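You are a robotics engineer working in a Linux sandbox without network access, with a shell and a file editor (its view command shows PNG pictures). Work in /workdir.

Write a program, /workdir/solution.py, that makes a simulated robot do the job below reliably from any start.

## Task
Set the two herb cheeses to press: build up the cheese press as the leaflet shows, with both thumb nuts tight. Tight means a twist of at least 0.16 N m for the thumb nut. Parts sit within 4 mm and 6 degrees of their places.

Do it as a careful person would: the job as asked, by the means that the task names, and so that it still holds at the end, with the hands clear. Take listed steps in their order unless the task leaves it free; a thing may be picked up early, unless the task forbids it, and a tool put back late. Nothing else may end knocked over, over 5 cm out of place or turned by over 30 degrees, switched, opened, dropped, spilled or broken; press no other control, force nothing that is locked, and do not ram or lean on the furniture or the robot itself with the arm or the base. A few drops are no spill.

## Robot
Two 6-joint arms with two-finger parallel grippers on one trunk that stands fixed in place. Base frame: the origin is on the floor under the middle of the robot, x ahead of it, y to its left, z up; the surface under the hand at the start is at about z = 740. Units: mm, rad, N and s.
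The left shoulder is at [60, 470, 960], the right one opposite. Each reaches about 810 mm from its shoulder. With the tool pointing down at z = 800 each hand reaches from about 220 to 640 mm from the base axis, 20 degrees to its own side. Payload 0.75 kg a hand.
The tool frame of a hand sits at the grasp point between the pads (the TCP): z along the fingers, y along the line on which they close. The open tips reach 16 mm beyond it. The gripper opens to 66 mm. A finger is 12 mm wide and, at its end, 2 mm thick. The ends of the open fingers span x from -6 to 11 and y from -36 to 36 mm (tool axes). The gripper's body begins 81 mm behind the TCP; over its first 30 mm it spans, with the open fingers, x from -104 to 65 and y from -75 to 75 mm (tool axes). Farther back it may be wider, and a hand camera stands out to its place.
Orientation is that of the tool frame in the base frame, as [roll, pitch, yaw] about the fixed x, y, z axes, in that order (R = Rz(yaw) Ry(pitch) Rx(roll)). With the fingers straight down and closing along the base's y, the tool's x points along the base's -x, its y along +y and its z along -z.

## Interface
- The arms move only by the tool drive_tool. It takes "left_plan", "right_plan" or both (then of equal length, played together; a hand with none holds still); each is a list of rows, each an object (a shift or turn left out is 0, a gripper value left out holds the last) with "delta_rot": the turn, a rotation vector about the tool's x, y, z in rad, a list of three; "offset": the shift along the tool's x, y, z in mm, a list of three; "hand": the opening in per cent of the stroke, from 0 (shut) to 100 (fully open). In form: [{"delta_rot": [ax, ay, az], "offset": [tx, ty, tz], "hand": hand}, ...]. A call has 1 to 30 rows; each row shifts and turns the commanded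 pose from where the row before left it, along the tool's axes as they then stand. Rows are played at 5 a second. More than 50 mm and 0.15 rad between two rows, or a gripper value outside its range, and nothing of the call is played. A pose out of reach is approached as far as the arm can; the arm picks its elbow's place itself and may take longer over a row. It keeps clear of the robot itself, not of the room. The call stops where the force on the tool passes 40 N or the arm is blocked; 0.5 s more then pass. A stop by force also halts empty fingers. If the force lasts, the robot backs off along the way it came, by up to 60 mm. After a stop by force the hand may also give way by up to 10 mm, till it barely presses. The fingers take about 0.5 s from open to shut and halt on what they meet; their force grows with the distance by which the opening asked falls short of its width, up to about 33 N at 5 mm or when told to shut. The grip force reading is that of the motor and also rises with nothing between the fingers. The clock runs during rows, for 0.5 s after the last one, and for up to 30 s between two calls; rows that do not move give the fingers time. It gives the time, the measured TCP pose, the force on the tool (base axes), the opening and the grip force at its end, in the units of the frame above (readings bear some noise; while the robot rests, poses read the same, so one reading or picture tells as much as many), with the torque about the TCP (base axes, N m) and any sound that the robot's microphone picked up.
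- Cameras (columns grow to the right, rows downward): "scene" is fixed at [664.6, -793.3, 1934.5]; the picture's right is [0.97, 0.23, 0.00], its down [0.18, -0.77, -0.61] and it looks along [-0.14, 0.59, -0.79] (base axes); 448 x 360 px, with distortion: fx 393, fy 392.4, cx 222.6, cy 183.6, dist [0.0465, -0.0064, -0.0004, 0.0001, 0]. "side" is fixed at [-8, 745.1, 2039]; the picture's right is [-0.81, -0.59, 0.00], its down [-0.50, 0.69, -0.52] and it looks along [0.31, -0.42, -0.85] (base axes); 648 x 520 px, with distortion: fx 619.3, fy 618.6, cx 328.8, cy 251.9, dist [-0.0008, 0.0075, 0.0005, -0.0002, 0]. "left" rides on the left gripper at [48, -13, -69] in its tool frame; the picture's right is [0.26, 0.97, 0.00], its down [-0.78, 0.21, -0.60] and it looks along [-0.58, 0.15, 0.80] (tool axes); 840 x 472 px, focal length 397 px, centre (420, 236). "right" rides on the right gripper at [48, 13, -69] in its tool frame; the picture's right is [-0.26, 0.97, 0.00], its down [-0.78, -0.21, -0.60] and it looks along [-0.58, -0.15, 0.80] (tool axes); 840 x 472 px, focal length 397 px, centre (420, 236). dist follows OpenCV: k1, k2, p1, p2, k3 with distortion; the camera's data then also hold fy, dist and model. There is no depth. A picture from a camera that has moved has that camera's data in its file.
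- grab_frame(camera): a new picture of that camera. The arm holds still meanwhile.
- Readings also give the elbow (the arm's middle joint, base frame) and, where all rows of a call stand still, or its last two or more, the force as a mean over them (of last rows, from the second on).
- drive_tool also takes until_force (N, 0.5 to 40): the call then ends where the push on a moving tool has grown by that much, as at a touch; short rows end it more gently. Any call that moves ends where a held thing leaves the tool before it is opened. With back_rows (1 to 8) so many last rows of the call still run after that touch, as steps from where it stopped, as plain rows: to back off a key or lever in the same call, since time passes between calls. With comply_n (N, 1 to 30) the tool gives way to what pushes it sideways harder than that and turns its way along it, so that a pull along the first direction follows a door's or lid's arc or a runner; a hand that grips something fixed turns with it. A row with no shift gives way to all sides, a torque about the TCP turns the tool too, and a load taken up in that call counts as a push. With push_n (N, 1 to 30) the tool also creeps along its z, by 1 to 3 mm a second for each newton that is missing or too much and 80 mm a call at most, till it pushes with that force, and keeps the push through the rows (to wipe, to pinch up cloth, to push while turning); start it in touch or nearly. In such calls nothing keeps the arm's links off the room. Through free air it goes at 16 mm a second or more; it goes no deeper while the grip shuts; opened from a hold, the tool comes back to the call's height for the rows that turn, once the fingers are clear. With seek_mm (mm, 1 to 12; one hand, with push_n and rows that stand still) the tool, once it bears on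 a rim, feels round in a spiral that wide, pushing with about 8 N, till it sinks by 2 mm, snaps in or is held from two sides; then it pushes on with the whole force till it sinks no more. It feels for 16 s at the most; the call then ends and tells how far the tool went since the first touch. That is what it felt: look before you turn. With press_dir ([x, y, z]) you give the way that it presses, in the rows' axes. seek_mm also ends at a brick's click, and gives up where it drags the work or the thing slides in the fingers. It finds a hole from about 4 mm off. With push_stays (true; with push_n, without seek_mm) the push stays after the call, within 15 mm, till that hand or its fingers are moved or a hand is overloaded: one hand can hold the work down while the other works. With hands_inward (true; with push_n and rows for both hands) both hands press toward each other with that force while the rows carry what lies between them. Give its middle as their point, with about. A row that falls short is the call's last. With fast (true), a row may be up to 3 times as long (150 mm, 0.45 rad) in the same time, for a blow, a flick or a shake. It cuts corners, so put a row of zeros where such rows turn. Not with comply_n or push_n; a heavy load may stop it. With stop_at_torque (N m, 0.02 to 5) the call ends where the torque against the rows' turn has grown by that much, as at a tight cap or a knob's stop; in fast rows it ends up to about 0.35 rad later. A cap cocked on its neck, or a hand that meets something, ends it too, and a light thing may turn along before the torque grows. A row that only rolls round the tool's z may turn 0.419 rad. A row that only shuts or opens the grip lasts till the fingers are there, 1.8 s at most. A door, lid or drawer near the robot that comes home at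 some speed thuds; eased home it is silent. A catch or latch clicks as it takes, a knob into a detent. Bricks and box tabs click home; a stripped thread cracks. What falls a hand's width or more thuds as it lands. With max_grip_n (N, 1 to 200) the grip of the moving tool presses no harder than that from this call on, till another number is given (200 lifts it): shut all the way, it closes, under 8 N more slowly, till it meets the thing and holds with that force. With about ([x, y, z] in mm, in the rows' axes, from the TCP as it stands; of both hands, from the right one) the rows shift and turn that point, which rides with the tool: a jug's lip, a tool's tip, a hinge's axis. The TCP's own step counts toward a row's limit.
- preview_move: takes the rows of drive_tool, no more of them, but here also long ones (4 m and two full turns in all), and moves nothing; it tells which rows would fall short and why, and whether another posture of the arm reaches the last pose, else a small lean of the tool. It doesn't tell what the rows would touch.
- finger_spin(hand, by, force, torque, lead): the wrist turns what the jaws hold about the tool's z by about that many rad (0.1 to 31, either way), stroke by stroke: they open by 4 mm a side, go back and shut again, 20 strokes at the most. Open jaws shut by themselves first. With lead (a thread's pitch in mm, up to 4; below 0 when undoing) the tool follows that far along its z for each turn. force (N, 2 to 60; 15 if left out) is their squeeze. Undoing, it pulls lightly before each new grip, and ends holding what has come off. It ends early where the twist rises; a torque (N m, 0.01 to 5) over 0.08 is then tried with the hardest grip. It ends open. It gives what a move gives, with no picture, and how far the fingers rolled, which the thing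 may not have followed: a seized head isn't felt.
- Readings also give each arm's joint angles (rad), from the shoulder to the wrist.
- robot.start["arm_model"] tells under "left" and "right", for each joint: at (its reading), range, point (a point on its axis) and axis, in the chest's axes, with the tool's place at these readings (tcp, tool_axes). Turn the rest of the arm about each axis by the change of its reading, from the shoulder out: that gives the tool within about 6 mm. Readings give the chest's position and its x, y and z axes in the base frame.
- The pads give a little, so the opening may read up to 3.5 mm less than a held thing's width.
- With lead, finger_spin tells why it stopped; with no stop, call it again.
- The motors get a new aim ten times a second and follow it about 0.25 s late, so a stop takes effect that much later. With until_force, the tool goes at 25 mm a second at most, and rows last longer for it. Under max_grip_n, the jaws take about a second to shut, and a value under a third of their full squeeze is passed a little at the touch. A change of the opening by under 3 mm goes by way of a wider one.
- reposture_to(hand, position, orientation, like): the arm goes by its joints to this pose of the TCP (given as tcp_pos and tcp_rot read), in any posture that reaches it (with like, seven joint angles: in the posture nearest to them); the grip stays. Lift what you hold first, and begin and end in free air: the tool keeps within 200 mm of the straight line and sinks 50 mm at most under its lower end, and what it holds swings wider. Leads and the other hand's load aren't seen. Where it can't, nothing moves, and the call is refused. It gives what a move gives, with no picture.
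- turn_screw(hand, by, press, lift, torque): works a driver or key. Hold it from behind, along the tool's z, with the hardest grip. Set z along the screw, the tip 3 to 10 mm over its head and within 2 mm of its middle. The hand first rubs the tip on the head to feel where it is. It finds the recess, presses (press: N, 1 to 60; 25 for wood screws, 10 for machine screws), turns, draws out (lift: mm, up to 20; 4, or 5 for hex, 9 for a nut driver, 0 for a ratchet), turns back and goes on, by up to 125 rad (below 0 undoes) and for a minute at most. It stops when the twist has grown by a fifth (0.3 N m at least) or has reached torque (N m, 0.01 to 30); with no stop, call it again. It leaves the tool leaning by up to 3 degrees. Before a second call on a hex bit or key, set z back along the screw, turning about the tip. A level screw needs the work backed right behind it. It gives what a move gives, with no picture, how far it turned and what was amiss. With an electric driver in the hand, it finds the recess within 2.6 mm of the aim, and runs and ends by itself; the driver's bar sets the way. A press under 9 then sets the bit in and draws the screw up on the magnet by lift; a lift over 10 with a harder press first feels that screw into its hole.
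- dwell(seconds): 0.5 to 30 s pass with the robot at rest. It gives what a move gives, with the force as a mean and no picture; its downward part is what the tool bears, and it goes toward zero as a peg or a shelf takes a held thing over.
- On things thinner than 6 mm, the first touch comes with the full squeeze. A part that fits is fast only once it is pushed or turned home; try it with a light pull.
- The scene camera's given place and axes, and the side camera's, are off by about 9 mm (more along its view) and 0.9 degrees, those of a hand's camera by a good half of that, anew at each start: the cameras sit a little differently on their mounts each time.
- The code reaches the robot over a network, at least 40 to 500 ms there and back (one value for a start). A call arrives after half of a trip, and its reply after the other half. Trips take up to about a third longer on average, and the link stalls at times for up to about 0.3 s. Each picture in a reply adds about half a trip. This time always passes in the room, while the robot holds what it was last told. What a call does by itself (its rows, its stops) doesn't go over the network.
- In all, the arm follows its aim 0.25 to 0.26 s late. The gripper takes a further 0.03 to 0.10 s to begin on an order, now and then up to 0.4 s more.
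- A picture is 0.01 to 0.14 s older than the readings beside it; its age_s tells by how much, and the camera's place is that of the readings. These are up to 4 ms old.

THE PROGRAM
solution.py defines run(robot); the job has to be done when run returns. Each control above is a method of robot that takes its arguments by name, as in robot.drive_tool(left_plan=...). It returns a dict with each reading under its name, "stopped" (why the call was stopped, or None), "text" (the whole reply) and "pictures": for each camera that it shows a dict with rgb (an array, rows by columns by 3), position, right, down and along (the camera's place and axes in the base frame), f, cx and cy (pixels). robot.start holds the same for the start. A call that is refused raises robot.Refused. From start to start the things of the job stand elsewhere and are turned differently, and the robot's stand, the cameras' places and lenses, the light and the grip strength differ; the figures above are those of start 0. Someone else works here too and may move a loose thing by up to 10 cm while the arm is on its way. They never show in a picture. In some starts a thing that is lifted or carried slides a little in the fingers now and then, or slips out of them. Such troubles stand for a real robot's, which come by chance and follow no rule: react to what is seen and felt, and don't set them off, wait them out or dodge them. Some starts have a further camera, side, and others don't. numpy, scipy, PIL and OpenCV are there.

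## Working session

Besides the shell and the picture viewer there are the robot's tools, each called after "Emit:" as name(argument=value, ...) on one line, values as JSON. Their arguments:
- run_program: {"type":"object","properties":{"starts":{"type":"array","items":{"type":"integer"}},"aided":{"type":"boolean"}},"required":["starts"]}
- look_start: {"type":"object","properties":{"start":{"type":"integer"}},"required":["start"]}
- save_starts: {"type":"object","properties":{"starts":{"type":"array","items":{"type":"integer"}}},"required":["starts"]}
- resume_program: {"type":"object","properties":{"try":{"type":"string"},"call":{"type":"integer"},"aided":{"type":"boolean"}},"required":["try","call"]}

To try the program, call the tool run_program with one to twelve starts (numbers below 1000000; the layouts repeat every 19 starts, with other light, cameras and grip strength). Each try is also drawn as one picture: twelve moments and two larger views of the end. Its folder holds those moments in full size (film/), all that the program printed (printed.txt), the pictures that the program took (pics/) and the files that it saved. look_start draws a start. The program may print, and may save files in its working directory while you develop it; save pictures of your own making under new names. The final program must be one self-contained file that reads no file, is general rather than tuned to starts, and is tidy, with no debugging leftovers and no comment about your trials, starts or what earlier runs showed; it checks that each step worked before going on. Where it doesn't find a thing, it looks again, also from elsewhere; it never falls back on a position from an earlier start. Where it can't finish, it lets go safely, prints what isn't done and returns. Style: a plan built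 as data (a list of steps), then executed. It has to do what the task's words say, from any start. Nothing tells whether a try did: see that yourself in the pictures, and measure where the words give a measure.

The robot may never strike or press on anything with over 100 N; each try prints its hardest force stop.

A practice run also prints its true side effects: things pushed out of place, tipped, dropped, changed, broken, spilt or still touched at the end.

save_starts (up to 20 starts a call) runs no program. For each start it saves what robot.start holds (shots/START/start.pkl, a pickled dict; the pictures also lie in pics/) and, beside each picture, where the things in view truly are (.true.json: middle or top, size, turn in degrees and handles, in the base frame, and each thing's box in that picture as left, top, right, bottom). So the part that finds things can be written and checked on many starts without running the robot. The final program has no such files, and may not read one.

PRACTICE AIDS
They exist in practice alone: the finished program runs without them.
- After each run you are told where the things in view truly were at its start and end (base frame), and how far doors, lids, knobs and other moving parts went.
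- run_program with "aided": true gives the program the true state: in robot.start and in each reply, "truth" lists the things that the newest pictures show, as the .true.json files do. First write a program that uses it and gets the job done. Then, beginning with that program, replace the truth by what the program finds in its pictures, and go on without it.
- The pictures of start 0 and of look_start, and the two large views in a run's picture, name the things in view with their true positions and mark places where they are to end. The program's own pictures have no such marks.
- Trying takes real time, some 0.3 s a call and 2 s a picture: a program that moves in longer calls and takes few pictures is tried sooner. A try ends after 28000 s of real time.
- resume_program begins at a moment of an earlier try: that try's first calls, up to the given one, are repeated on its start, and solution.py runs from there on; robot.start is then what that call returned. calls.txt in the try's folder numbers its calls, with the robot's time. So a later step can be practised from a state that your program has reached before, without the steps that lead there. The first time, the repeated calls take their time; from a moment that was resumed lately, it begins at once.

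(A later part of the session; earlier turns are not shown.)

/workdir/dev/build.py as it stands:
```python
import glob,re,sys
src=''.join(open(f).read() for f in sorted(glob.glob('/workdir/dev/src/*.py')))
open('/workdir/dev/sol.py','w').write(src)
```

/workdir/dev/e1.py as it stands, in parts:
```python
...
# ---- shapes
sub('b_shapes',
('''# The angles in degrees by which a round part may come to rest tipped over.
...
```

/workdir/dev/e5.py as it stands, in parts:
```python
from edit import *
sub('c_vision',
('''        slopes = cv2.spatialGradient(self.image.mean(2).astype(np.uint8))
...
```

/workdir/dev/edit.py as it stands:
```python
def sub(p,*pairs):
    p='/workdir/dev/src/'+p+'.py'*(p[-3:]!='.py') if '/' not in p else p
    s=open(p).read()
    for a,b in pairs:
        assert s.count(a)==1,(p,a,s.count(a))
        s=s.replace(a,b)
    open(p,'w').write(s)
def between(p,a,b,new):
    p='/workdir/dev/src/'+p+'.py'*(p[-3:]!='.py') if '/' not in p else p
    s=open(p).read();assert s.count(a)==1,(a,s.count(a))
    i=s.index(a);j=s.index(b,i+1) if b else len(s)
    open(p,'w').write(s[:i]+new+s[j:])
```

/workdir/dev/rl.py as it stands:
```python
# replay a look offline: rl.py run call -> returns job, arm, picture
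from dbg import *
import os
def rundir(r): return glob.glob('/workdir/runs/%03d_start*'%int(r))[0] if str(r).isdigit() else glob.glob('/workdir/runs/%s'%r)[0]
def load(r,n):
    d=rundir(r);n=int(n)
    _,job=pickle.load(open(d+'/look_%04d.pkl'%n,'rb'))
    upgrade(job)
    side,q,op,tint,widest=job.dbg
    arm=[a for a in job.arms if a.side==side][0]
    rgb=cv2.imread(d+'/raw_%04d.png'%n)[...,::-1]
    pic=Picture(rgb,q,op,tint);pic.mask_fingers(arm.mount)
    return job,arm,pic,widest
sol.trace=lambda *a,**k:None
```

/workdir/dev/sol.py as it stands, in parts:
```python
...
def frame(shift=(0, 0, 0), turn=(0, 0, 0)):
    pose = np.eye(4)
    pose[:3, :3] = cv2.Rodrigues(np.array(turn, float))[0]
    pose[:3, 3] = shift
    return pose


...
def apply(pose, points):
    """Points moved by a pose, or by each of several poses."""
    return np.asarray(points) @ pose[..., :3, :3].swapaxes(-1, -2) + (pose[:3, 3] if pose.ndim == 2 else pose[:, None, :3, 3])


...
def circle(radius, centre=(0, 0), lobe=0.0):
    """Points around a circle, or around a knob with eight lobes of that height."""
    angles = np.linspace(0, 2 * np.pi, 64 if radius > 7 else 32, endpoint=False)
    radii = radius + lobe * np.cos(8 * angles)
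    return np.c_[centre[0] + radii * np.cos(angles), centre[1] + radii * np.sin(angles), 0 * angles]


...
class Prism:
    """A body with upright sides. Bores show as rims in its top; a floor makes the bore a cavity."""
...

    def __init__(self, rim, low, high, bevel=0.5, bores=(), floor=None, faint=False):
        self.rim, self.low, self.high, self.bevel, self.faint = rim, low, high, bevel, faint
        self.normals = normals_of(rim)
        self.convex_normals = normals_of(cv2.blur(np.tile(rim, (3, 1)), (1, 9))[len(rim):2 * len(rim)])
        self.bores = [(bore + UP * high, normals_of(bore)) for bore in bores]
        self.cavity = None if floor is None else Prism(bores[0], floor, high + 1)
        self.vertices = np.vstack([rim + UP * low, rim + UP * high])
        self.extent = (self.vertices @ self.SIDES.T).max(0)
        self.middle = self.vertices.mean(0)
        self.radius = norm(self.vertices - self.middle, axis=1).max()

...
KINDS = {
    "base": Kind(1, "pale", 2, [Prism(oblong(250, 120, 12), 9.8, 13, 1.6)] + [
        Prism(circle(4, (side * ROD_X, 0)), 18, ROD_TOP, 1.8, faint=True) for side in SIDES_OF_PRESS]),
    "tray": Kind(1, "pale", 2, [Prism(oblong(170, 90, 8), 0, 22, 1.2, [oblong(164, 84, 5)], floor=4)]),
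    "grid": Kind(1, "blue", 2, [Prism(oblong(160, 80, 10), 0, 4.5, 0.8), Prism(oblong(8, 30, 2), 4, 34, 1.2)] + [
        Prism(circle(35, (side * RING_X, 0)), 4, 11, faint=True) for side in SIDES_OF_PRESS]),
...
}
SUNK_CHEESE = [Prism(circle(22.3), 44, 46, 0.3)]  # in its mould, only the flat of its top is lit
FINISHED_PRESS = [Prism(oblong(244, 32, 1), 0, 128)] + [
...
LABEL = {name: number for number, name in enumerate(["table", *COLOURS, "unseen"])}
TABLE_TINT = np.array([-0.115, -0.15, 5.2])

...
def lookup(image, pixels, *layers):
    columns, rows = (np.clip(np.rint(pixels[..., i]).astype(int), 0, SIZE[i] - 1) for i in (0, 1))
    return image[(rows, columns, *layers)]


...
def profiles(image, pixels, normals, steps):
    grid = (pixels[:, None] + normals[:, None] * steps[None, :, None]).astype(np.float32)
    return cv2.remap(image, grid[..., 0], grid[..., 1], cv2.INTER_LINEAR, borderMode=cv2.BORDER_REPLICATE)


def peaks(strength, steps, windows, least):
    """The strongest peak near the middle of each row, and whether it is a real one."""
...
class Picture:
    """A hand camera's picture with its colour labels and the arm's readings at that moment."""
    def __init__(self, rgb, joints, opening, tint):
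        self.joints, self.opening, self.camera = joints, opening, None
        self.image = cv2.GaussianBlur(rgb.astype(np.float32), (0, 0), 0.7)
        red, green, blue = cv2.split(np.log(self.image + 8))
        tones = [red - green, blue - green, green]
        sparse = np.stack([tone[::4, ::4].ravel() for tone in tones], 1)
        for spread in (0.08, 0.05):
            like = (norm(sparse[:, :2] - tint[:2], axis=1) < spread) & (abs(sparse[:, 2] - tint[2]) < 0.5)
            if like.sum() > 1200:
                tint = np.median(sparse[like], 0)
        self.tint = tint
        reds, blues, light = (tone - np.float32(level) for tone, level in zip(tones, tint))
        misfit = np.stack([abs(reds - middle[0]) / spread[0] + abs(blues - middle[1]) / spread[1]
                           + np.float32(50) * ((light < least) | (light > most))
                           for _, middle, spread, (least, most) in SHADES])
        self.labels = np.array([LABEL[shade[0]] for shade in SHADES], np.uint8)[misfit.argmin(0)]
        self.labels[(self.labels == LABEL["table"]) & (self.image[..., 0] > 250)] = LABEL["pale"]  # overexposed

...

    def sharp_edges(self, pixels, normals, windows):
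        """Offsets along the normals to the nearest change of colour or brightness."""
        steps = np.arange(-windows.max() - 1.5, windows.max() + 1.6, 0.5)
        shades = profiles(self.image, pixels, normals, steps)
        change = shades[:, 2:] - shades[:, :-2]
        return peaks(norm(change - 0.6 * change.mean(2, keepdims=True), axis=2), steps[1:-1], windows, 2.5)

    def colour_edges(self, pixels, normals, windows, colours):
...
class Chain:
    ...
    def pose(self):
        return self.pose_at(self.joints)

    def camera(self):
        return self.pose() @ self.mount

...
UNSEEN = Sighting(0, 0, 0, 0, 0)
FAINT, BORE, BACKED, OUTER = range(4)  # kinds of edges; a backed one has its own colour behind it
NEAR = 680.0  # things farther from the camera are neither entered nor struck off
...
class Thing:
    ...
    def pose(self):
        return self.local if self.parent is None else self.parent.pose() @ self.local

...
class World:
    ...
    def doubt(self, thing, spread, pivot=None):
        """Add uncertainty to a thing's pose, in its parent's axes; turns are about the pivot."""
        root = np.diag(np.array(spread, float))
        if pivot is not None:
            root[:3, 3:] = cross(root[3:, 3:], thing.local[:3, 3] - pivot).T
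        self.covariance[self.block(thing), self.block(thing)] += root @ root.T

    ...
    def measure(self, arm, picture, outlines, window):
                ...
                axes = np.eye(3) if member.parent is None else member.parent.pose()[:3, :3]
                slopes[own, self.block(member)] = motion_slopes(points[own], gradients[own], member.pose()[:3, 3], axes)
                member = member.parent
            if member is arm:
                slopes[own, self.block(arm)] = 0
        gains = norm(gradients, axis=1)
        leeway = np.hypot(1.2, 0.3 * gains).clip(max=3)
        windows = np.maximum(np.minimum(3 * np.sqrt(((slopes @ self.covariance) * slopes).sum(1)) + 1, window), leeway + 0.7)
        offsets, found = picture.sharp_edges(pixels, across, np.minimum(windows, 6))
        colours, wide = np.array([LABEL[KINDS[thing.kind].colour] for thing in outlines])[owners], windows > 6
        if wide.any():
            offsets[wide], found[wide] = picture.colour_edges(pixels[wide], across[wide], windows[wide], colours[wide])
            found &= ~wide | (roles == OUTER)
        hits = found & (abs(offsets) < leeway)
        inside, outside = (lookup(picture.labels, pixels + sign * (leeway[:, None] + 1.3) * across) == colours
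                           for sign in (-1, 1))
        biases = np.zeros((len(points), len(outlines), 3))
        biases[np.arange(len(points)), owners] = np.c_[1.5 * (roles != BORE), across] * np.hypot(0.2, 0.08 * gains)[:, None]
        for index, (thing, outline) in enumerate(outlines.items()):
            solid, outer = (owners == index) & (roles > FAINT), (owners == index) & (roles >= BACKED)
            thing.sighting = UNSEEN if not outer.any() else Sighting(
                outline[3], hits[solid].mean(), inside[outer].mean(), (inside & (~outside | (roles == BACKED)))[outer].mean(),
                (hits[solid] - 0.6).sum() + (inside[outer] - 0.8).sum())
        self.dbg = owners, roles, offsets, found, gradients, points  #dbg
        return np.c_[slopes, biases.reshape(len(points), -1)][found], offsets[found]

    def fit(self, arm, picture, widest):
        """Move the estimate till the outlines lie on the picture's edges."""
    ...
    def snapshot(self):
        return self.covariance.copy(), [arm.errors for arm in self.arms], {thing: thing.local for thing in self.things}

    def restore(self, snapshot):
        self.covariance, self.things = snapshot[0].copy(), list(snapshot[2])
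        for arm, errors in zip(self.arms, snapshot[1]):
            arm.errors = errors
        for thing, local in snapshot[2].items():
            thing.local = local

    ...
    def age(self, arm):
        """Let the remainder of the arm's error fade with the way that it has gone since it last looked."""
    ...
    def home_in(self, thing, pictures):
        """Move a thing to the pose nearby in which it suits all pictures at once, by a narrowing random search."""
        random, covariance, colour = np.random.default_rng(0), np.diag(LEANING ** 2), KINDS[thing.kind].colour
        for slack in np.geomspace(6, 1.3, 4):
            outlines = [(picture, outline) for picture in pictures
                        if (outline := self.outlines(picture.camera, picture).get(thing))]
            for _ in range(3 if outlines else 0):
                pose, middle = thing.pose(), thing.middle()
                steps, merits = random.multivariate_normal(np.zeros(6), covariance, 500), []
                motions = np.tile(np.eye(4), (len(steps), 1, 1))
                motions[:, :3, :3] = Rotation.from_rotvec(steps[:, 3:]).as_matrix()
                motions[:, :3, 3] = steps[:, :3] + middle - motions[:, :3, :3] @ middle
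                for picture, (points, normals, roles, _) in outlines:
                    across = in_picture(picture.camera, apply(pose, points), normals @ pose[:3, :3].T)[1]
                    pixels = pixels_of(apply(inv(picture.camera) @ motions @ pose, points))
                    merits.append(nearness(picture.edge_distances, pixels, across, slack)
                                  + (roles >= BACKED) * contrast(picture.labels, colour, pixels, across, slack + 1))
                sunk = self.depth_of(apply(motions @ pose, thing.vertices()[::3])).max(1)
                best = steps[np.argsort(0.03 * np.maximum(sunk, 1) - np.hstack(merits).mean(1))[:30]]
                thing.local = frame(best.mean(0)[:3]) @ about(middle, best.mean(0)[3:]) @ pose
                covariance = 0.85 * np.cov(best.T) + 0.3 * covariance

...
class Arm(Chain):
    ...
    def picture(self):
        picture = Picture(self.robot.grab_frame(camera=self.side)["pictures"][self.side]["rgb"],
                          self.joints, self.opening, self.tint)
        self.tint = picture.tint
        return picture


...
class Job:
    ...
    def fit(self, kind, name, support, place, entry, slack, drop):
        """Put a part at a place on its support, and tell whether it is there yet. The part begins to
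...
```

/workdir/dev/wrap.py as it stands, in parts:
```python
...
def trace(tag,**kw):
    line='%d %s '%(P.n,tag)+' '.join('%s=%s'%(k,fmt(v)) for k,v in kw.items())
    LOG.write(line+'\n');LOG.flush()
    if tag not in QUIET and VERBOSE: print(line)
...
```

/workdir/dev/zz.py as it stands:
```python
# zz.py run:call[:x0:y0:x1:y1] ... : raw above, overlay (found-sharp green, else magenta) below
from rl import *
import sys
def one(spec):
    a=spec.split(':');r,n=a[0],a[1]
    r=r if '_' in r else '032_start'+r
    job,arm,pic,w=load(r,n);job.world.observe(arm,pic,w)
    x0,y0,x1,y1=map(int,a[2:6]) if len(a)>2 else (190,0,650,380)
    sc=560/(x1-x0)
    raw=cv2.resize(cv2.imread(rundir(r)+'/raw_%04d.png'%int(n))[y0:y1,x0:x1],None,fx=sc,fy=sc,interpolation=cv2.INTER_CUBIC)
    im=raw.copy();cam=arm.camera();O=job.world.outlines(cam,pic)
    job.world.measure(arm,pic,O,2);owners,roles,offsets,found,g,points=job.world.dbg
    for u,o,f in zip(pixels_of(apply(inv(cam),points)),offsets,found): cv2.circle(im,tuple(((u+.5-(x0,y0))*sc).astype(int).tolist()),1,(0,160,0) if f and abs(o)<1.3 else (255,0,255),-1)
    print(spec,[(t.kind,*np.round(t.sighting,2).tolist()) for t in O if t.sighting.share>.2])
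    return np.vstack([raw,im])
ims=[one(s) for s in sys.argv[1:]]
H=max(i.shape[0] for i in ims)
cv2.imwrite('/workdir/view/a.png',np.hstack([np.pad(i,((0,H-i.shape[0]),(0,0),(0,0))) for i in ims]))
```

View /workdir/view/a.png

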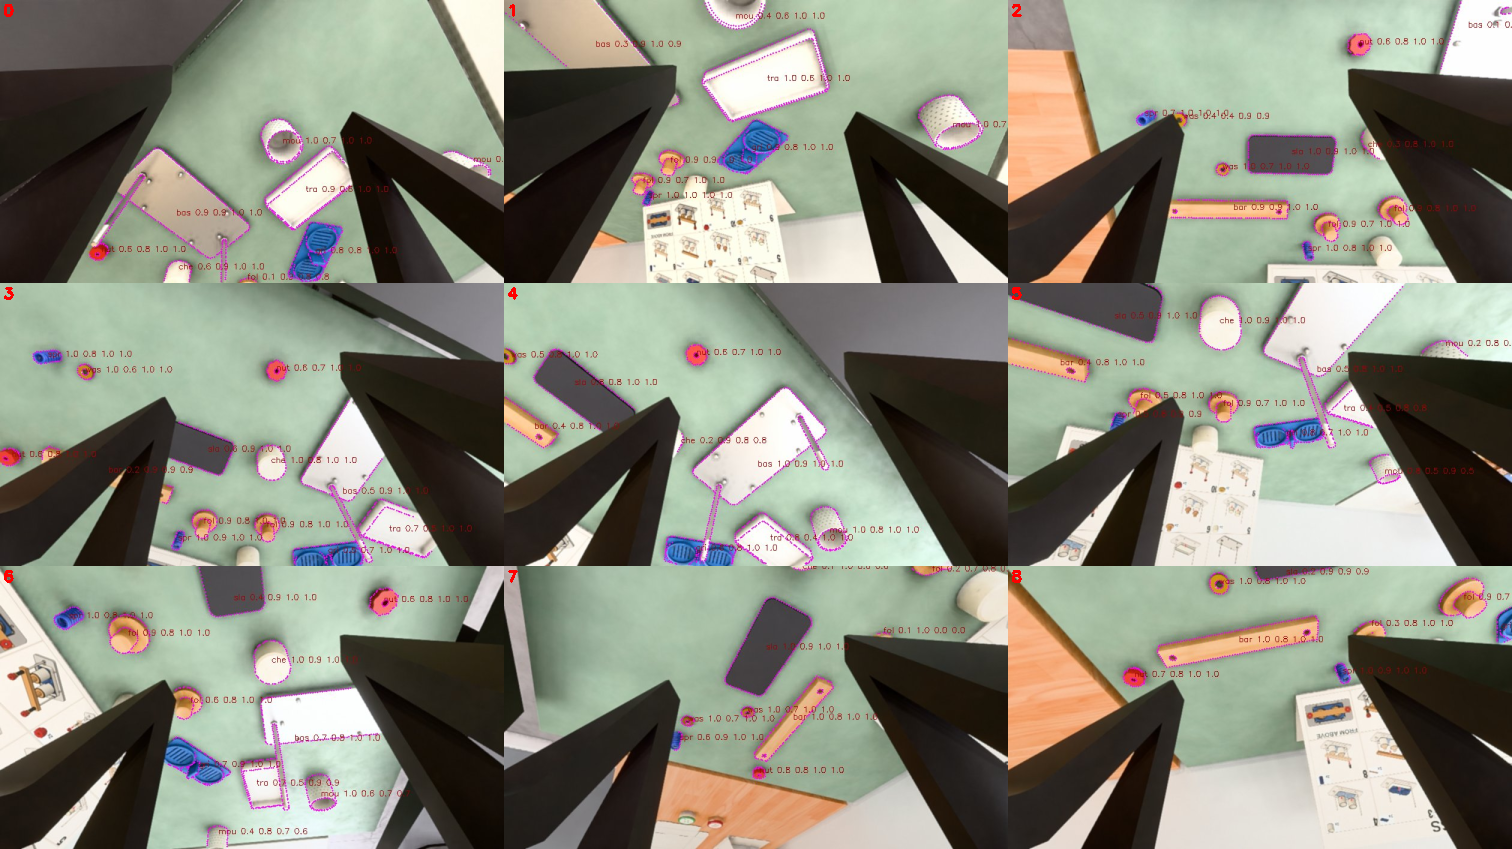

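```bash
cd /workdir/dev; ls ../runs/034_start30/look_02[7-8]*; OMP_NUM_THREADS=1 python3 zz.py 034_start30:278:250:0:600:300 034_start30:280:250:0:600:300 034_start30:284:250:0:600:300; grep -h "seat " ../runs/034_start*/trace.txt | wc -l
```

```text
../runs/034_start30/look_0273.pkl
../runs/034_start30/look_0278.pkl
../runs/034_start30/look_0280.pkl
../runs/034_start30/look_0282.pkl
../runs/034_start30/look_0284.pkl
../runs/034_start30/look_0286.pkl
../runs/034_start30/look_0288.pkl
034_start30:278:250:0:600:300 [('cheese', 1.0, 0.62, 1.0, 0.63, 13.8), ('slate', 0.47, 0.59, 0.92, 0.92, 7.4), ('nut', 0.74, 0.52, 1.0, 1.0, 4.6), ('follower', 0.9, 0.73, 0.89, 0.89, 20.8), ('spring', 0.64, 0.41, 0.96, 0.96, -0.8), ('base', 0.38, 0.55, 1.0, 1.0, 11.2), ('tray', 0.43, 0.46, 0.95, 0.95, -7.4), ('grid', 0.45, 0.63, 0.73, 0.73, -3.2), ('mould', 0.84, 0.31, 1.0, 1.0, -24.4), ('mould', 0.36, 0.56, 0.91, 0.91, 1.2), ('cheese', 1.0, 0.3, 0.92, 0.92, -11.4)]
034_start30:280:250:0:600:300 [('follower', 0.9, 0.54, 0.71, 0.71, -13.6), ('base', 0.82, 0.75, 1.0, 0.98, 54.4), ('tray', 0.87, 0.38, 1.0, 1.0, -26.4), ('grid', 0.74, 0.57, 0.63, 0.63, -22.0), ('mould', 0.82, 0.58, 1.0, 1.0, 8.2), ('mould', 0.81, 0.55, 1.0, 1.0, 5.4), ('cheese', 1.0, 0.11, 0.88, 0.88, -27.4)]
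034_start30:284:250:0:600:300 [('washer', 1.0, 0.75, 1.0, 1.0, 7.2), ('follower', 0.91, 0.76, 1.0, 0.94, 17.4), ('nut', 0.75, 0.61, 1.0, 0.97, 6.6), ('bar', 0.23, 0.84, 0.96, 0.96, 11.2), ('washer', 1.0, 0.69, 1.0, 1.0, 6.2), ('cheese', 0.63, 0.71, 1.0, 0.92, 15.6), ('slate', 1.0, 0.91, 1.0, 1.0, 49.8), ('nut', 0.53, 0.67, 1.0, 1.0, 9.8), ('spring', 0.61, 0.55, 1.0, 1.0, 3.0), ('spring', 1.0, 0.89, 1.0, 1.0, 13.2), ('base', 0.48, 0.81, 0.99, 0.99, 37.4), ('tray', 0.41, 0.71, 1.0, 1.0, 23.4), ('grid', 0.4, 0.77, 0.86, 0.86, 14.4), ('mould', 0.8, 0.62, 1.0, 1.0, 13.2), ('mould', 0.25, 0.5, 0.94, 0.94, -0.8), ('cheese', 1.0, 0.31, 1.0, 1.0, -5.8)]
142
```

View /workdir/view/a.png

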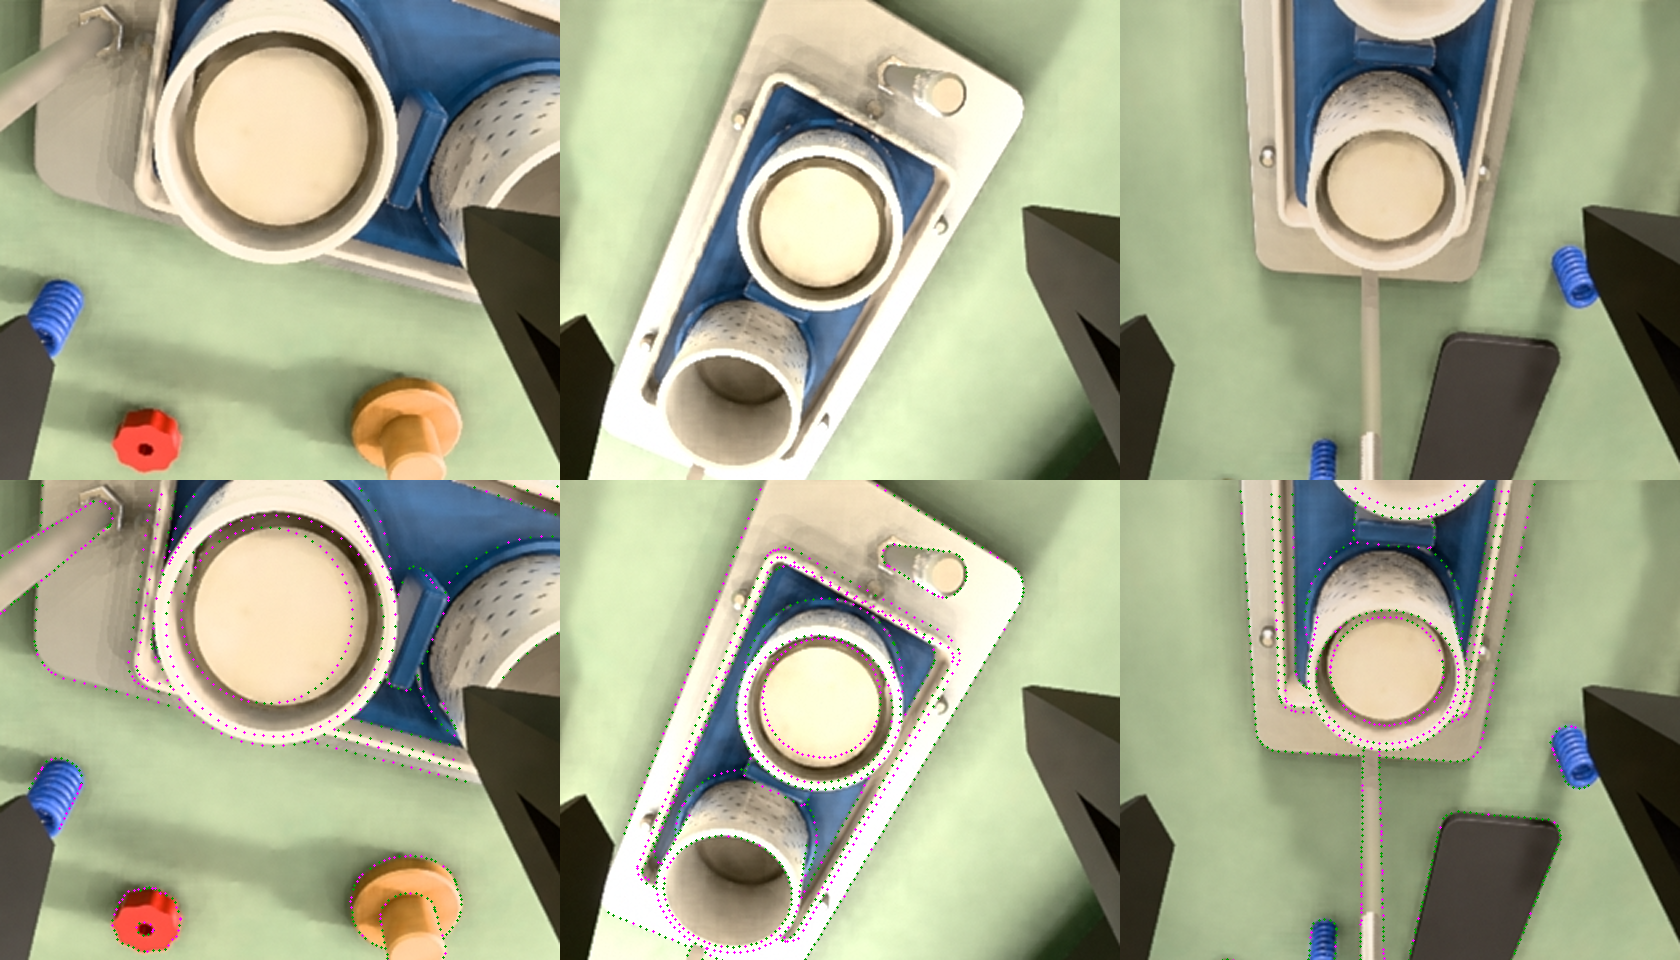

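```bash
cd /workdir/runs; for s in 21 22 23 24 25 26 27 28 29 30 31 32; do echo == $s; awk '/ step name=/{sub(/ t=.*/,"");n=$0; sub(/.*name=fit the /,"",n)} / (placed|seat|doubt) /{ if (n ~ /mould|cheese/) {l=$0; gsub(/sighting=/,"",l); print n": "l}}' 034_start$s/trace.txt | cut -c1-170 | sed 's/first /1/;s/second /2/'; done | head -150
```

```text
== 21
1mould: 330 placed short=-1.03 error=[-1.00 -1.69 -0.83] tilt=0.22
1mould: 337 seat (1.46 0.69 1.00 1.00 41.40) error=[-0.99 -1.69 -1.01]
2mould: 394 placed short=-0.26 error=[-1.22 1.63 -0.01] tilt=0.41
2mould: 401 seat (1.81 0.77 1.00 1.00 72.20) error=[-0.55 3.22 -1.14]
1cheese: 439 placed short=-5.31 error=[-3.26 -3.04 -5.33] tilt=1.15
1cheese: 457 placed short=-0.52 error=[-0.77 -0.76 -0.52] tilt=0.26
1cheese: 464 seat (2.00 0.84 1.00 1.00 58.20) error=[-1.17 -1.23 0.43]
2cheese: 502 placed short=-0.93 error=[-0.44 -0.67 -0.93] tilt=0.48
2cheese: 509 seat (2.00 0.78 1.00 1.00 50.20) error=[-0.25 -0.33 0.87]
== 22
1mould: 242 placed short=-1.07 error=[0.73 2.43 -0.90] tilt=0.67
1mould: 251 seat (1.90 0.80 1.00 0.98 74.20) error=[0.10 1.04 -1.75]
2mould: 304 placed short=5.73 error=[2.11 3.99 6.17] tilt=0.38
2mould: 321 placed short=-1.16 error=[0.15 0.78 -1.01] tilt=0.34
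2mould: 330 seat (1.28 0.78 1.00 1.00 51.00) error=[0.06 0.92 -0.73]
1cheese: 371 placed short=-0.71 error=[0.05 0.17 -0.52] tilt=0.63
1cheese: 379 seat (2.00 0.88 1.00 1.00 62.60) error=[0.32 -0.72 1.14]
2cheese: 416 placed short=-1.38 error=[3.02 -3.16 -1.34] tilt=1.03
2cheese: 434 placed short=0.55 error=[0.13 -0.33 0.67] tilt=0.38
2cheese: 441 seat (2.00 0.89 1.00 1.00 64.20) error=[0.29 -0.69 0.75]
== 23
1mould: 353 placed short=-1.88 error=[-0.29 1.27 -1.96] tilt=0.43
1mould: 360 seat (1.81 0.53 1.00 1.00 7.60) error=[-0.16 1.23 -1.30]
1mould: 366 doubt hoped=(3.51 0.53 1.00 1.00 18.40) rival=(3.16 0.73 1.00 1.00 86.20) error=[-0.12 1.06 59.69]
1mould: 444 placed short=-0.52 error=[1.42 -0.05 0.42] tilt=0.11
1mould: 452 seat (1.68 0.54 1.00 1.00 11.40) error=[0.53 0.16 -0.70]
1mould: 456 doubt hoped=(3.28 0.51 1.00 1.00 8.80) rival=(2.75 0.71 1.00 1.00 87.80) error=[0.54 -0.14 59.33]
1mould: 530 placed short=-0.53 error=[-2.23 1.31 -0.53] tilt=0.83
1mould: 538 seat (1.37 0.35 1.00 1.00 -28.60) error=[-1.51 -0.08 -1.26]
1mould: 543 doubt hoped=(2.97 0.37 1.00 1.00 -60.60) rival=(2.65 0.72 1.00 1.00 77.80) error=[-1.06 -0.66 58.42]
1mould: 619 placed short=-0.71 error=[0.01 1.45 -0.52] tilt=0.30
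1mould: 627 seat (1.70 0.49 1.00 1.00 -3.80) error=[0.19 1.27 -1.05]
1mould: 633 doubt hoped=(3.40 0.52 1.00 1.00 10.80) rival=(3.00 0.78 1.00 1.00 100.80) error=[0.20 1.09 59.90]
1mould: 708 placed short=-1.20 error=[1.24 0.18 -1.14] tilt=0.26
1mould: 716 seat (1.50 0.35 1.00 0.99 -35.00) error=[0.31 -0.98 -1.37]
1mould: 720 doubt hoped=(3.10 0.36 1.00 0.99 -69.00) rival=(2.74 0.72 1.00 1.00 79.80) error=[0.09 -1.56 58.31]
== 24
1mould: 210 placed short=-1.45 error=[-3.57 0.40 -0.87] tilt=0.77
1mould: 228 placed short=-1.15 error=[-3.35 1.25 -0.81] tilt=0.17
1mould: 244 placed short=-1.28 error=[-0.67 0.05 -1.05] tilt=0.28
1mould: 252 seat (1.83 0.35 0.99 0.98 -39.60) error=[-0.24 1.38 0.73]
1mould: 257 doubt hoped=(3.44 0.30 0.94 0.92 -117.40) rival=(3.07 0.91 1.00 1.00 137.60) error=[1.44 1.79 58.93]
1mould: 335 placed short=-1.10 error=[-3.51 0.71 -1.24] tilt=0.76
1mould: 353 placed short=-1.17 error=[-2.89 0.69 -1.23] tilt=0.80
1mould: 361 seat (1.56 0.72 1.00 0.99 48.00) error=[-1.88 1.26 -0.85]
2mould: 397 placed short=-3.12 error=[0.23 -0.52 -3.10] tilt=0.14
2mould: 405 seat (0.84 0.37 1.00 1.00 -16.60) error=[0.06 -0.16 -0.25]
2mould: 410 doubt hoped=(2.44 0.37 1.00 0.99 -47.60) rival=(2.10 0.86 1.00 1.00 81.20) error=[-0.43 -0.37 57.99]
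2mould: 485 placed short=-2.78 error=[-1.21 0.85 -0.88] tilt=1.39
2mould: 492 seat (1.06 0.76 1.00 1.00 39.00) error=[-0.67 0.54 -0.77]
1cheese: 538 placed short=-2.44 error=[2.31 -2.46 -2.54] tilt=0.81
1cheese: 545 seat (1.48 0.28 0.96 0.96 -16.20) error=[1.74 -1.69 0.42]
1cheese: 550 doubt hoped=(2.72 0.27 0.97 0.97 -27.40) rival=None error=None
2cheese: 590 placed short=-1.44 error=[0.18 1.83 -1.27] tilt=0.37
2cheese: 598 seat (1.71 0.75 1.00 1.00 37.80) error=[-0.45 1.39 0.94]
== 25
1mould: 188 placed short=-1.95 error=[-0.72 0.04 -1.87] tilt=0.28
1mould: 196 seat (1.80 0.75 1.00 1.00 64.60) error=[-1.36 -0.37 -1.93]
2mould: 238 placed short=-1.81 error=[-1.00 -0.88 -1.73] tilt=0.22
2mould: 246 seat (1.79 0.76 1.00 1.00 65.00) error=[0.57 -0.30 -1.91]
1cheese: 282 placed short=0.12 error=[-0.78 1.12 0.27] tilt=0.24
1cheese: 289 seat (2.00 0.80 1.00 1.00 52.20) error=[-0.20 1.34 1.30]
2cheese: 327 placed short=-1.12 error=[1.20 -0.03 -1.12] tilt=0.27
2cheese: 335 seat (1.94 0.79 1.00 1.00 49.60) error=[1.46 0.28 1.49]
== 26
1mould: 253 placed short=-1.69 error=[0.76 1.29 -2.02] tilt=1.10
1mould: 261 seat (1.80 0.74 1.00 1.00 61.00) error=[0.42 1.31 -2.00]
2mould: 332 placed short=-1.11 error=[-0.97 1.51 -0.69] tilt=0.38
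2mould: 339 seat (1.62 0.75 1.00 1.00 55.00) error=[-0.69 2.22 -1.16]
1cheese: 377 placed short=0.24 error=[-2.12 -0.78 0.13] tilt=0.84
1cheese: 384 seat (1.61 0.82 1.00 1.00 44.60) error=[-1.71 -0.15 1.46]
2cheese: 425 placed short=0.47 error=[0.42 -0.81 0.71] tilt=0.39
2cheese: 432 seat (1.62 0.78 1.00 1.00 40.60) error=[-0.01 -1.79 0.70]
== 27
1mould: 195 placed short=-1.64 error=[-1.18 1.11 -0.80] tilt=0.32
1mould: 203 seat (1.61 0.78 1.00 1.00 63.20) error=[-1.27 2.35 -1.35]
2mould: 236 placed short=-0.49 error=[0.15 -0.88 -0.04] tilt=0.36
2mould: 243 seat (1.65 0.78 1.00 1.00 65.80) error=[0.43 -0.58 -1.03]
1cheese: 313 placed short=-3.27 error=[-0.71 -0.12 -3.17] tilt=0.22
1cheese: 321 seat (2.00 0.76 1.00 1.00 47.60) error=[-0.63 -0.50 1.06]
2cheese: 359 placed short=-0.02 error=[0.96 0.78 0.67] tilt=1.30
2cheese: 366 seat (2.00 0.70 1.00 1.00 39.20) error=[1.36 0.20 0.75]
== 28
1mould: 194 placed short=-0.75 error=[-1.02 0.13 -0.49] tilt=0.47
1mould: 201 seat (1.74 0.76 1.00 1.00 66.80) error=[-1.13 0.29 -1.27]
2mould: 240 placed short=-0.79 error=[-0.81 0.80 -0.41] tilt=0.55
2mould: 248 seat (1.45 0.70 1.00 1.00 36.00) error=[-0.52 1.25 -1.06]
== 29
1mould: 207 placed short=-1.94 error=[1.88 -0.98 -1.06] tilt=0.93
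1mould: 215 seat (1.68 0.77 1.00 1.00 65.00) error=[1.35 -1.69 -1.53]
2mould: 261 placed short=-1.07 error=[1.18 -0.25 -0.78] tilt=0.75
2mould: 268 seat (1.60 0.74 1.00 1.00 55.40) error=[1.32 -0.55 -1.29]
== 30
1mould: 181 placed short=-0.84 error=[-1.01 -0.47 -0.89] tilt=0.41
1mould: 188 seat (1.84 0.77 1.00 1.00 72.80) error=[-1.35 -0.67 -0.98]
2mould: 225 placed short=0.32 error=[-0.86 0.51 0.50] tilt=0.55
2mould: 233 seat (1.83 0.71 1.00 1.00 53.00) error=[-0.28 -0.25 -1.06]
1cheese: 273 placed short=-1.27 error=[2.48 -0.92 -0.97] tilt=0.70
1cheese: 280 seat (2.00 0.22 0.89 0.89 -37.80) error=[2.13 -0.38 -0.00]
1cheese: 284 doubt hoped=(4.00 0.25 0.95 0.95 -54.20) rival=None error=None
== 31
1mould: 260 placed short=-2.05 error=[1.94 1.99 -2.01] tilt=0.63
1mould: 268 seat (1.81 0.33 0.89 0.89 -58.20) error=[0.41 1.36 -1.93]
1mould: 273 doubt hoped=(3.42 0.29 0.89 0.89 -123.20) rival=(3.44 0.83 1.00 1.00 164.80) error=[0.50 1.05 -2.16]
2mould: 309 placed short=-1.84 error=[0.50 0.24 -1.74] tilt=0.51
2mould: 317 seat (1.80 0.77 1.00 0.97 71.20) error=[1.10 0.35 -1.92]
1cheese: 363 placed short=-0.15 error=[-1.57 0.28 0.00] tilt=0.40
1cheese: 370 seat (1.47 0.75 1.00 1.00 34.20) error=[0.00 1.50 0.88]
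2cheese: 411 placed short=-1.05 error=[-0.93 -0.88 -1.47] tilt=0.22
2cheese: 419 seat (2.00 0.22 0.93 0.93 -32.20) error=[-0.69 -1.14 -0.01]
2cheese: 424 doubt hoped=(4.00 0.26 0.92 0.92 -55.60) rival=None error=None
== 32
1mould: 187 placed short=-0.98 error=[0.24 0.20 -0.61] tilt=0.33
1mould: 195 seat (1.77 0.75 1.00 1.00 65.40) error=[0.78 0.70 -1.24]
2mould: 232 placed short=-0.05 error=[-1.59 1.12 0.28] tilt=0.72
2mould: 240 seat (1.52 0.70 1.00 0.96 45.60) error=[0.51 0.39 -1.66]
1cheese: 282 placed short=-3.66 error=[-1.16 0.80 -3.79] tilt=0.71
1cheese: 289 seat (1.44 0.86 1.00 1.00 44.00) error=[-0.08 0.33 0.36]
2cheese: 328 placed short=0.36 error=[-1.55 -0.39 0.73] tilt=1.72
2cheese: 336 seat (1.41 0.77 0.99 0.99 33.80) error=[0.73 0.29 0.76]
```

```bash
cd /workdir/dev; ls ../runs/034_start23/look_03[5-6]* ../runs/034_start24/look_02[4-5]*; OMP_NUM_THREADS=1 python3 zz.py 034_start23:360:250:0:600:300 034_start24:252:250:0:600:300 034_start31:268:250:0:600:300 | cut -c1-100
```

```text
../runs/034_start23/look_0353.pkl
../runs/034_start23/look_0358.pkl
../runs/034_start23/look_0360.pkl
../runs/034_start23/look_0362.pkl
../runs/034_start23/look_0366.pkl
../runs/034_start23/look_0369.pkl
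../runs/034_start24/look_0244.pkl
../runs/034_start24/look_0249.pkl
../runs/034_start24/look_0252.pkl
../runs/034_start24/look_0255.pkl
../runs/034_start24/look_0257.pkl
034_start23:360:250:0:600:300 [('bar', 0.66, 0.89, 1.0, 1.0, 30.8), ('follower', 0.3, 0.67, 1.0, 1.0
034_start24:252:250:0:600:300 [('base', 0.84, 0.83, 1.0, 1.0, 69.6), ('follower', 0.32, 0.78, 0.92, 
034_start31:268:250:0:600:300 [('nut', 0.26, 0.58, 0.92, 0.92, 1.2), ('bar', 0.88, 0.99, 0.98, 0.98,
```

View /workdir/view/a.png

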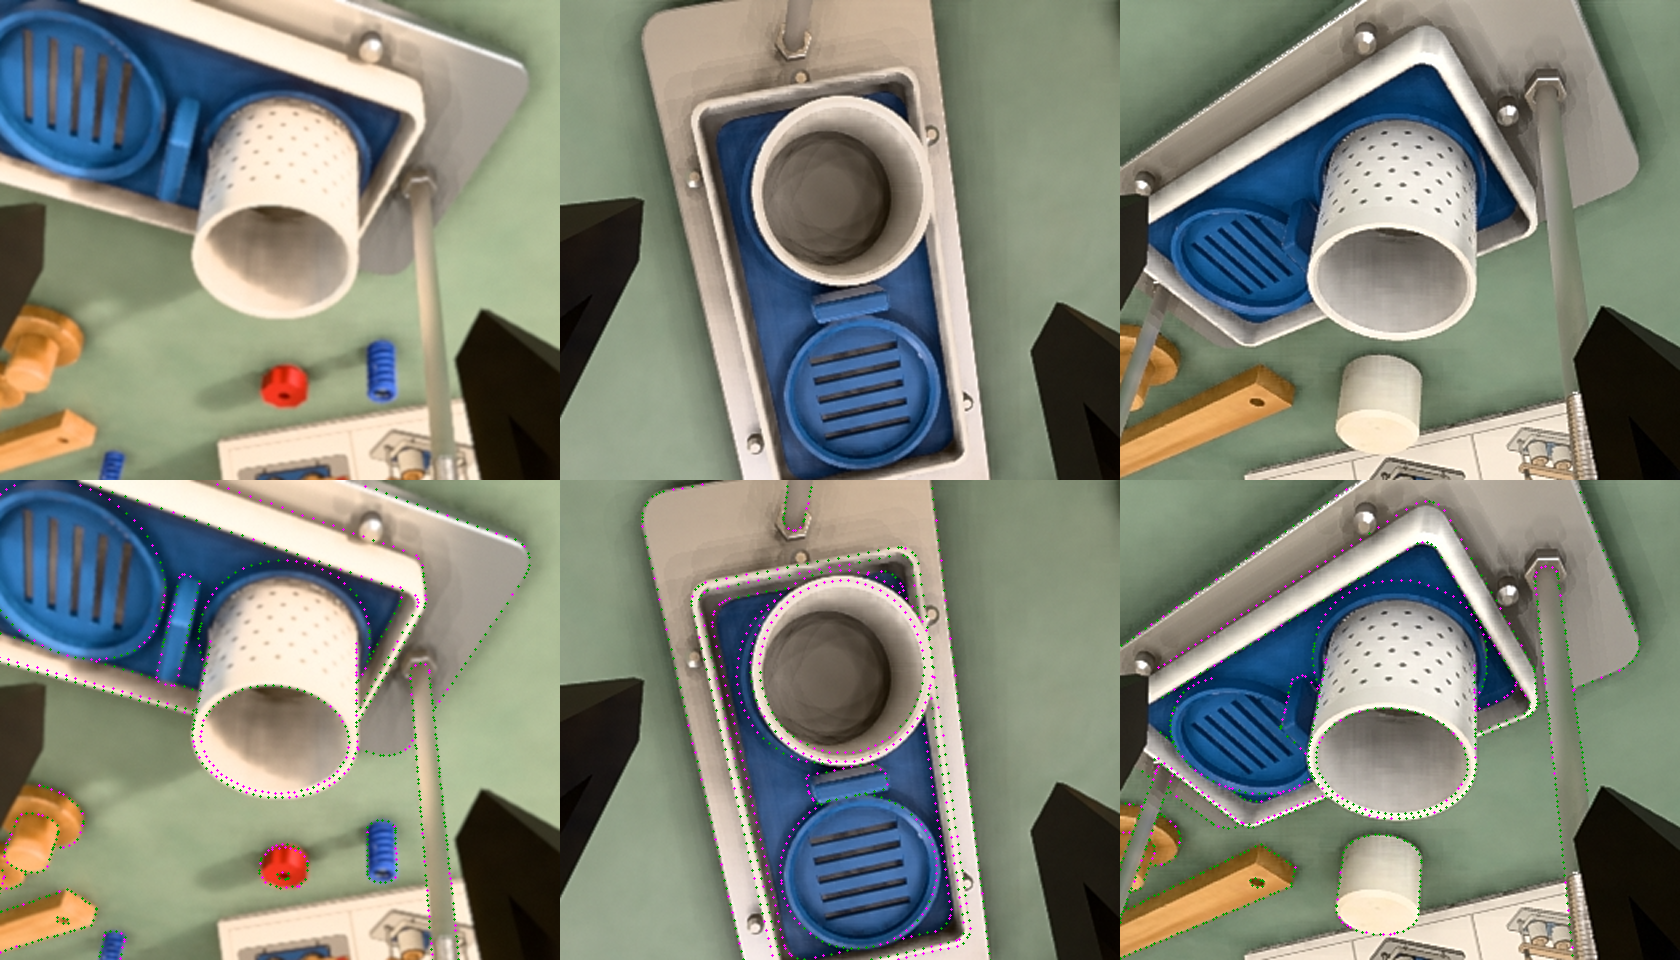

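```bash
cd /workdir/dev; sed -n 296,332p src/d_world.py; cat dbg.py
```

```text
            pixels, across, _ = in_picture(camera, placed, normals @ pose[:3, :3].T)
            backed = lookup(masks[KINDS[shown[index].kind].colour], pixels + 4 * across)
            roles = np.where(prism.faint, FAINT, np.where(outer, OUTER - backed, BORE))
            pieces.append(np.c_[points, normals, placed, roles, np.tile((index, number), (len(points), 1)),
                                lookup(picture.labels, pixels) != LABEL["unseen"]][thinned(pixels, 3.5)])
        if not pieces:
            return {}
        table = np.vstack(pieces)
        placed, roles, owners, numbers, visible = table[:, 6:9], *table[:, 9:12].T, table[:, 12] > 0
        for number, (_, pose, prism) in enumerate(bodies):
            tested = visible & (numbers != number)
            visible[tested] = ~prism.hides(apply(inv(pose), eye), apply(inv(pose), placed[tested]))
        outlines = {}
        for index, thing in enumerate(shown):
            own = visible & (owners == index)
            if (own & (roles > FAINT)).sum() > 5 or own.sum() > 20:
                share = visible[(owners == index) & (roles > FAINT)].mean()
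                outlines[thing] = table[own, :3], table[own, 3:6], roles[own], share
        return outlines

    def measure(self, arm, picture, outlines, window):
        """How far the picture's edges lie from the outlines, and how that changes with the state."""
        owners = np.repeat(np.arange(len(outlines)), [len(outline[2]) for outline in outlines.values()])
        poses = np.array([thing.pose() for thing in outlines])[owners]
        points, normals, roles = (np.concatenate(column) for column in list(zip(*outlines.values()))[:3])
        points = np.einsum("nij,nj->ni", poses[:, :3, :3], points) + poses[:, :3, 3]
        pixels, across, gradients = in_picture(arm.camera(), points, np.einsum("nij,nj->ni", poses[:, :3, :3], normals))
        slopes = np.zeros((len(points), len(self.covariance)))
        slopes[:, self.block(arm)] = arm.slopes(points, gradients)
        for index, member in enumerate(outlines):
            own = owners == index
            while isinstance(member, Thing):
                axes = np.eye(3) if member.parent is None else member.parent.pose()[:3, :3]
                slopes[own, self.block(member)] = motion_slopes(points[own], gradients[own], member.pose()[:3, 3], axes)
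                member = member.parent
            if member is arm:
                slopes[own, self.block(arm)] = 0
import numpy as np,cv2,pickle,glob,re,time
import sol
from sol import *
from sheet import sheet
Sighting.__new__.__defaults__=(0,)
Transfer.__new__.__defaults__=(0,)
np.set_printoptions(precision=2,suppress=True,linewidth=170)
PAL=np.array([(90,160,90),(255,255,255),(40,40,40),(0,0,255),(80,150,220),(255,0,0),(128,0,128)],np.uint8)
def joints(r,h):
    M=np.eye(4);M[:3,:3]=Rotation.from_euler('xyz',r[h+'_tcp_rot']).as_matrix();M[:3,3]=r[h+'_tcp_pos'];return backward(h,M)
def overlay(w,arm,pic,sc=1):
    im=cv2.resize(pic.image[...,::-1].astype(np.uint8),None,fx=sc,fy=sc,interpolation=cv2.INTER_CUBIC)
    cam=arm.camera()
    for t,o in w.outlines(cam,pic).items():
        U=pixels_of(apply(inv(cam)@t.pose(),o[0]))
        for u in U: cv2.circle(im,tuple(((u+.5)*sc).astype(int).tolist()),1,(255,0,255),-1)
        cv2.putText(im,'%s %.1f %.1f %.1f %.1f'%(t.kind[:3],*t.sighting[:4]),tuple((U.mean(0)*sc).astype(int).tolist()),0,.45,(0,0,160),1)
    return im
def truthpose(t):
    return frame((*t['centre'][:2],t['foot_top_z'][0]),(0,0,t['yaw']*DEG))
def upgrade(job):
    if not hasattr(job,'tried'):
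        job.tried,job.last_seen=[],{}
        for t in job.world.things: t.sure=t.parent is not None or t in job.world.loose(t.kind)[:KINDS[t.kind].count]
    for t in job.world.things: t.prisms=SUNK_CHEESE if t.kind=='cheese' and isinstance(t.parent,Thing) else KINDS[t.kind].prisms;t.pinned=getattr(t,'pinned',t.kind=='base')
```

```bash
cd /workdir/dev; cp -r src src_bak5; cp sol.py sol_old.py; cat > /tmp/e.py <<'EOF'
import sys; sys.path.insert(0,'/workdir/dev')
from edit import *
sub('c_vision',
("        for spread in (0.08, 0.05):\n","        for spread in (0.18, 0.12, 0.08, 0.05) if tint is TABLE_TINT else (0.08, 0.05):\n"),
("TABLE_TINT = np.array([-0.115, -0.15, 5.2])","TABLE_TINT = np.array([-0.1, -0.165, 5.2])"),
('''    def sharp_edges(self, pixels, normals, windows):
        """Offsets along the normals to the nearest change of colour or brightness."""
        steps = np.arange(-windows.max() - 1.5, windows.max() + 1.6, 0.5)
        shades = profiles(self.image, pixels, normals, steps)
        change = shades[:, 2:] - shades[:, :-2]
        return peaks(norm(change - 0.6 * change.mean(2, keepdims=True), axis=2), steps[1:-1], windows, 2.5)
''','''    def sharp_edges(self, pixels, normals, windows, senses, ending):
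        """Offsets along the normals to the nearest change of colour or brightness. Where a sense is given,
        the brightness must change that way; where a colour is to end, edges within it count for less."""
        steps = np.arange(-windows.max() - 1.5, windows.max() + 1.6, 0.5)
        shades = profiles(self.image, pixels, normals, steps)
        change = shades[:, 2:] - shades[:, :-2]
        brightening = change.mean(2)
        strength = norm(change - 0.6 * brightening[..., None], axis=2) * (brightening * senses[:, None] >= 0)
        beyond = lookup(self.labels, pixels[:, None] + normals[:, None] * (steps[None, 1:-1, None] + 2.5))
        return peaks(strength * np.where(beyond == ending[:, None], WEAK, 1), steps[1:-1], windows, 2.5 - LESS * abs(senses))
'''),
("TABLE_TINT =","WEAK, LESS = 0.4, 0.8\nTABLE_TINT ="))
sub('d_world',
("FAINT, BORE, BACKED, OUTER = range(4)  # kinds of edges; a backed one has its own colour behind it",
"# Kinds of edges: a bore is darker than its rim, a lit face brighter than its surround, and a backed edge\n# has its own colour behind it.\nFAINT, BORE, LIT, BACKED, OUTER = range(5)"),
("roles = np.where(prism.faint, FAINT, np.where(outer, OUTER - backed, BORE))","roles = np.select([prism.faint, prism.lit, outer], [FAINT, LIT, OUTER - backed], BORE)"),
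("""        offsets, found = picture.sharp_edges(pixels, across, np.minimum(windows, 6))
        colours, wide = np.array([LABEL[KINDS[thing.kind].colour] for thing in outlines])[owners], windows > 6
""","""        colours, wide = np.array([LABEL[KINDS[thing.kind].colour] for thing in outlines])[owners], windows > 6
        offsets, found = picture.sharp_edges(pixels, across, np.minimum(windows, 6), 1 * (roles == BORE) - (roles == LIT),
                                             np.where(roles == OUTER, colours, -1))
"""),
("found &= ~wide | (roles == OUTER)","found &= ~wide | (roles == OUTER)"),
("(owners == index) & (roles >= BACKED)","(owners == index) & (roles > BORE)"),
("(roles == BACKED)))[outer]","(roles < OUTER)))[outer]"),
("+ (roles >= BACKED) * contrast","+ (roles > BORE) * contrast"))
sub('b_shapes',
("floor=None, faint=False):\n        self.rim, self.low, self.high, self.bevel, self.faint = rim, low, high, bevel, faint",
 "floor=None, faint=False, lit=False):\n        self.rim, self.low, self.high, self.bevel, self.faint, self.lit = rim, low, high, bevel, faint, lit"),
("Prism(circle(22.3), 44, 46, 0.3)]","Prism(circle(22.3), 44, 46, 0.3, lit=True)]"))
EOF
python3 /tmp/e.py; python3 build.py; cat > t52.py <<'EOF'
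# convergence of a fitted mould / cheese from a perturbed prior
from rl import *
import sys
mode=sys.argv[1]
if mode=='old':
    def se(self,pixels,normals,windows,senses,ending,f=Picture.sharp_edges): return f(self,pixels,normals,windows,0*senses,0*ending-1)
    Picture.sharp_edges=se
else: sol.WEAK,sol.LESS=map(float,mode.split(','))
rng=np.random.default_rng(0);tot={}
for s in (21,23,24,26,30,31):
    r='034_start%d'%s;name=''
    for l in open(rundir(r)+'/trace.txt'):
        if ' step name' in l: name=l
        if ' seat ' in l and ('mould' in name or 'cheese' in name) and (s!=23 or int(l.split()[0])<600):
            n=int(l.split()[0]);kind='mould' if 'mould' in name else 'cheese'
            job,arm,pic,w=load(r,n);W=job.world
            t=[x for x in W.things if x.kind==kind and isinstance(x.parent,Thing) and x not in job.parts.values()][0]
            start=W.snapshot();res=[]
            for k in range(7):
                W.restore(start);a=k*np.pi/3
                t.local=frame(np.array([np.cos(a),np.sin(a),0])*(2.5 if k else 0))@t.local;W.doubt(t,(1.2,1.2,0,0,0,0))
                arm.joints=pic.joints;W.age(arm);W.fit(arm,pic,12)
                res.append((t.sighting.sharp,apply(inv(arm.camera()),apply(t.pose(),(0,0,55)))))
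            b=max(res,key=lambda x:x[0]);ok=sum(norm(x[1]-b[1])<1 for x in res)
            tot.setdefault(kind,[]).append((ok,b[0]));print('%d:%d %s %d %.2f;'%(s,n,kind[0],ok,b[0]),end=' ',flush=True)
print();print(mode,{k:np.mean(v,0) for k,v in tot.items()})
EOF
export OMP_NUM_THREADS=1; (timeout 280 python3 t52.py old > a.out 2>&1 & timeout 280 python3 t52.py 0.4,0.8 > b.out 2>&1; wait); cat a.out b.out
```

```text
Traceback (most recent call last):
  File "/workdir/dev/t52.py", line 22, in <module>
    arm.joints=pic.joints;W.age(arm);W.fit(arm,pic,12)
                                     ~~~~~^^^^^^^^^^^^
  File "/workdir/dev/sol.py", line 878, in fit
    outlines = self.outlines(arm.camera(), picture) if windows else {}
               ~~~~~~~~~~~~~^^^^^^^^^^^^^^^^^^^^^^^
  File "/workdir/dev/sol.py", line 814, in outlines
    roles = np.select([prism.faint, prism.lit, outer], [FAINT, LIT, OUTER - backed], BORE)
TypeError: Cannot cast array data from dtype('int64') to dtype('uint8') according to the rule 'same_kind'
Traceback (most recent call last):
  File "/workdir/dev/t52.py", line 22, in <module>
    arm.joints=pic.joints;W.age(arm);W.fit(arm,pic,12)
                                     ~~~~~^^^^^^^^^^^^
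  File "/workdir/dev/sol.py", line 878, in fit
    outlines = self.outlines(arm.camera(), picture) if windows else {}
               ~~~~~~~~~~~~~^^^^^^^^^^^^^^^^^^^^^^^
  File "/workdir/dev/sol.py", line 814, in outlines
    roles = np.select([prism.faint, prism.lit, outer], [FAINT, LIT, OUTER - backed], BORE)
TypeError: Cannot cast array data from dtype('int64') to dtype('uint8') according to the rule 'same_kind'
```

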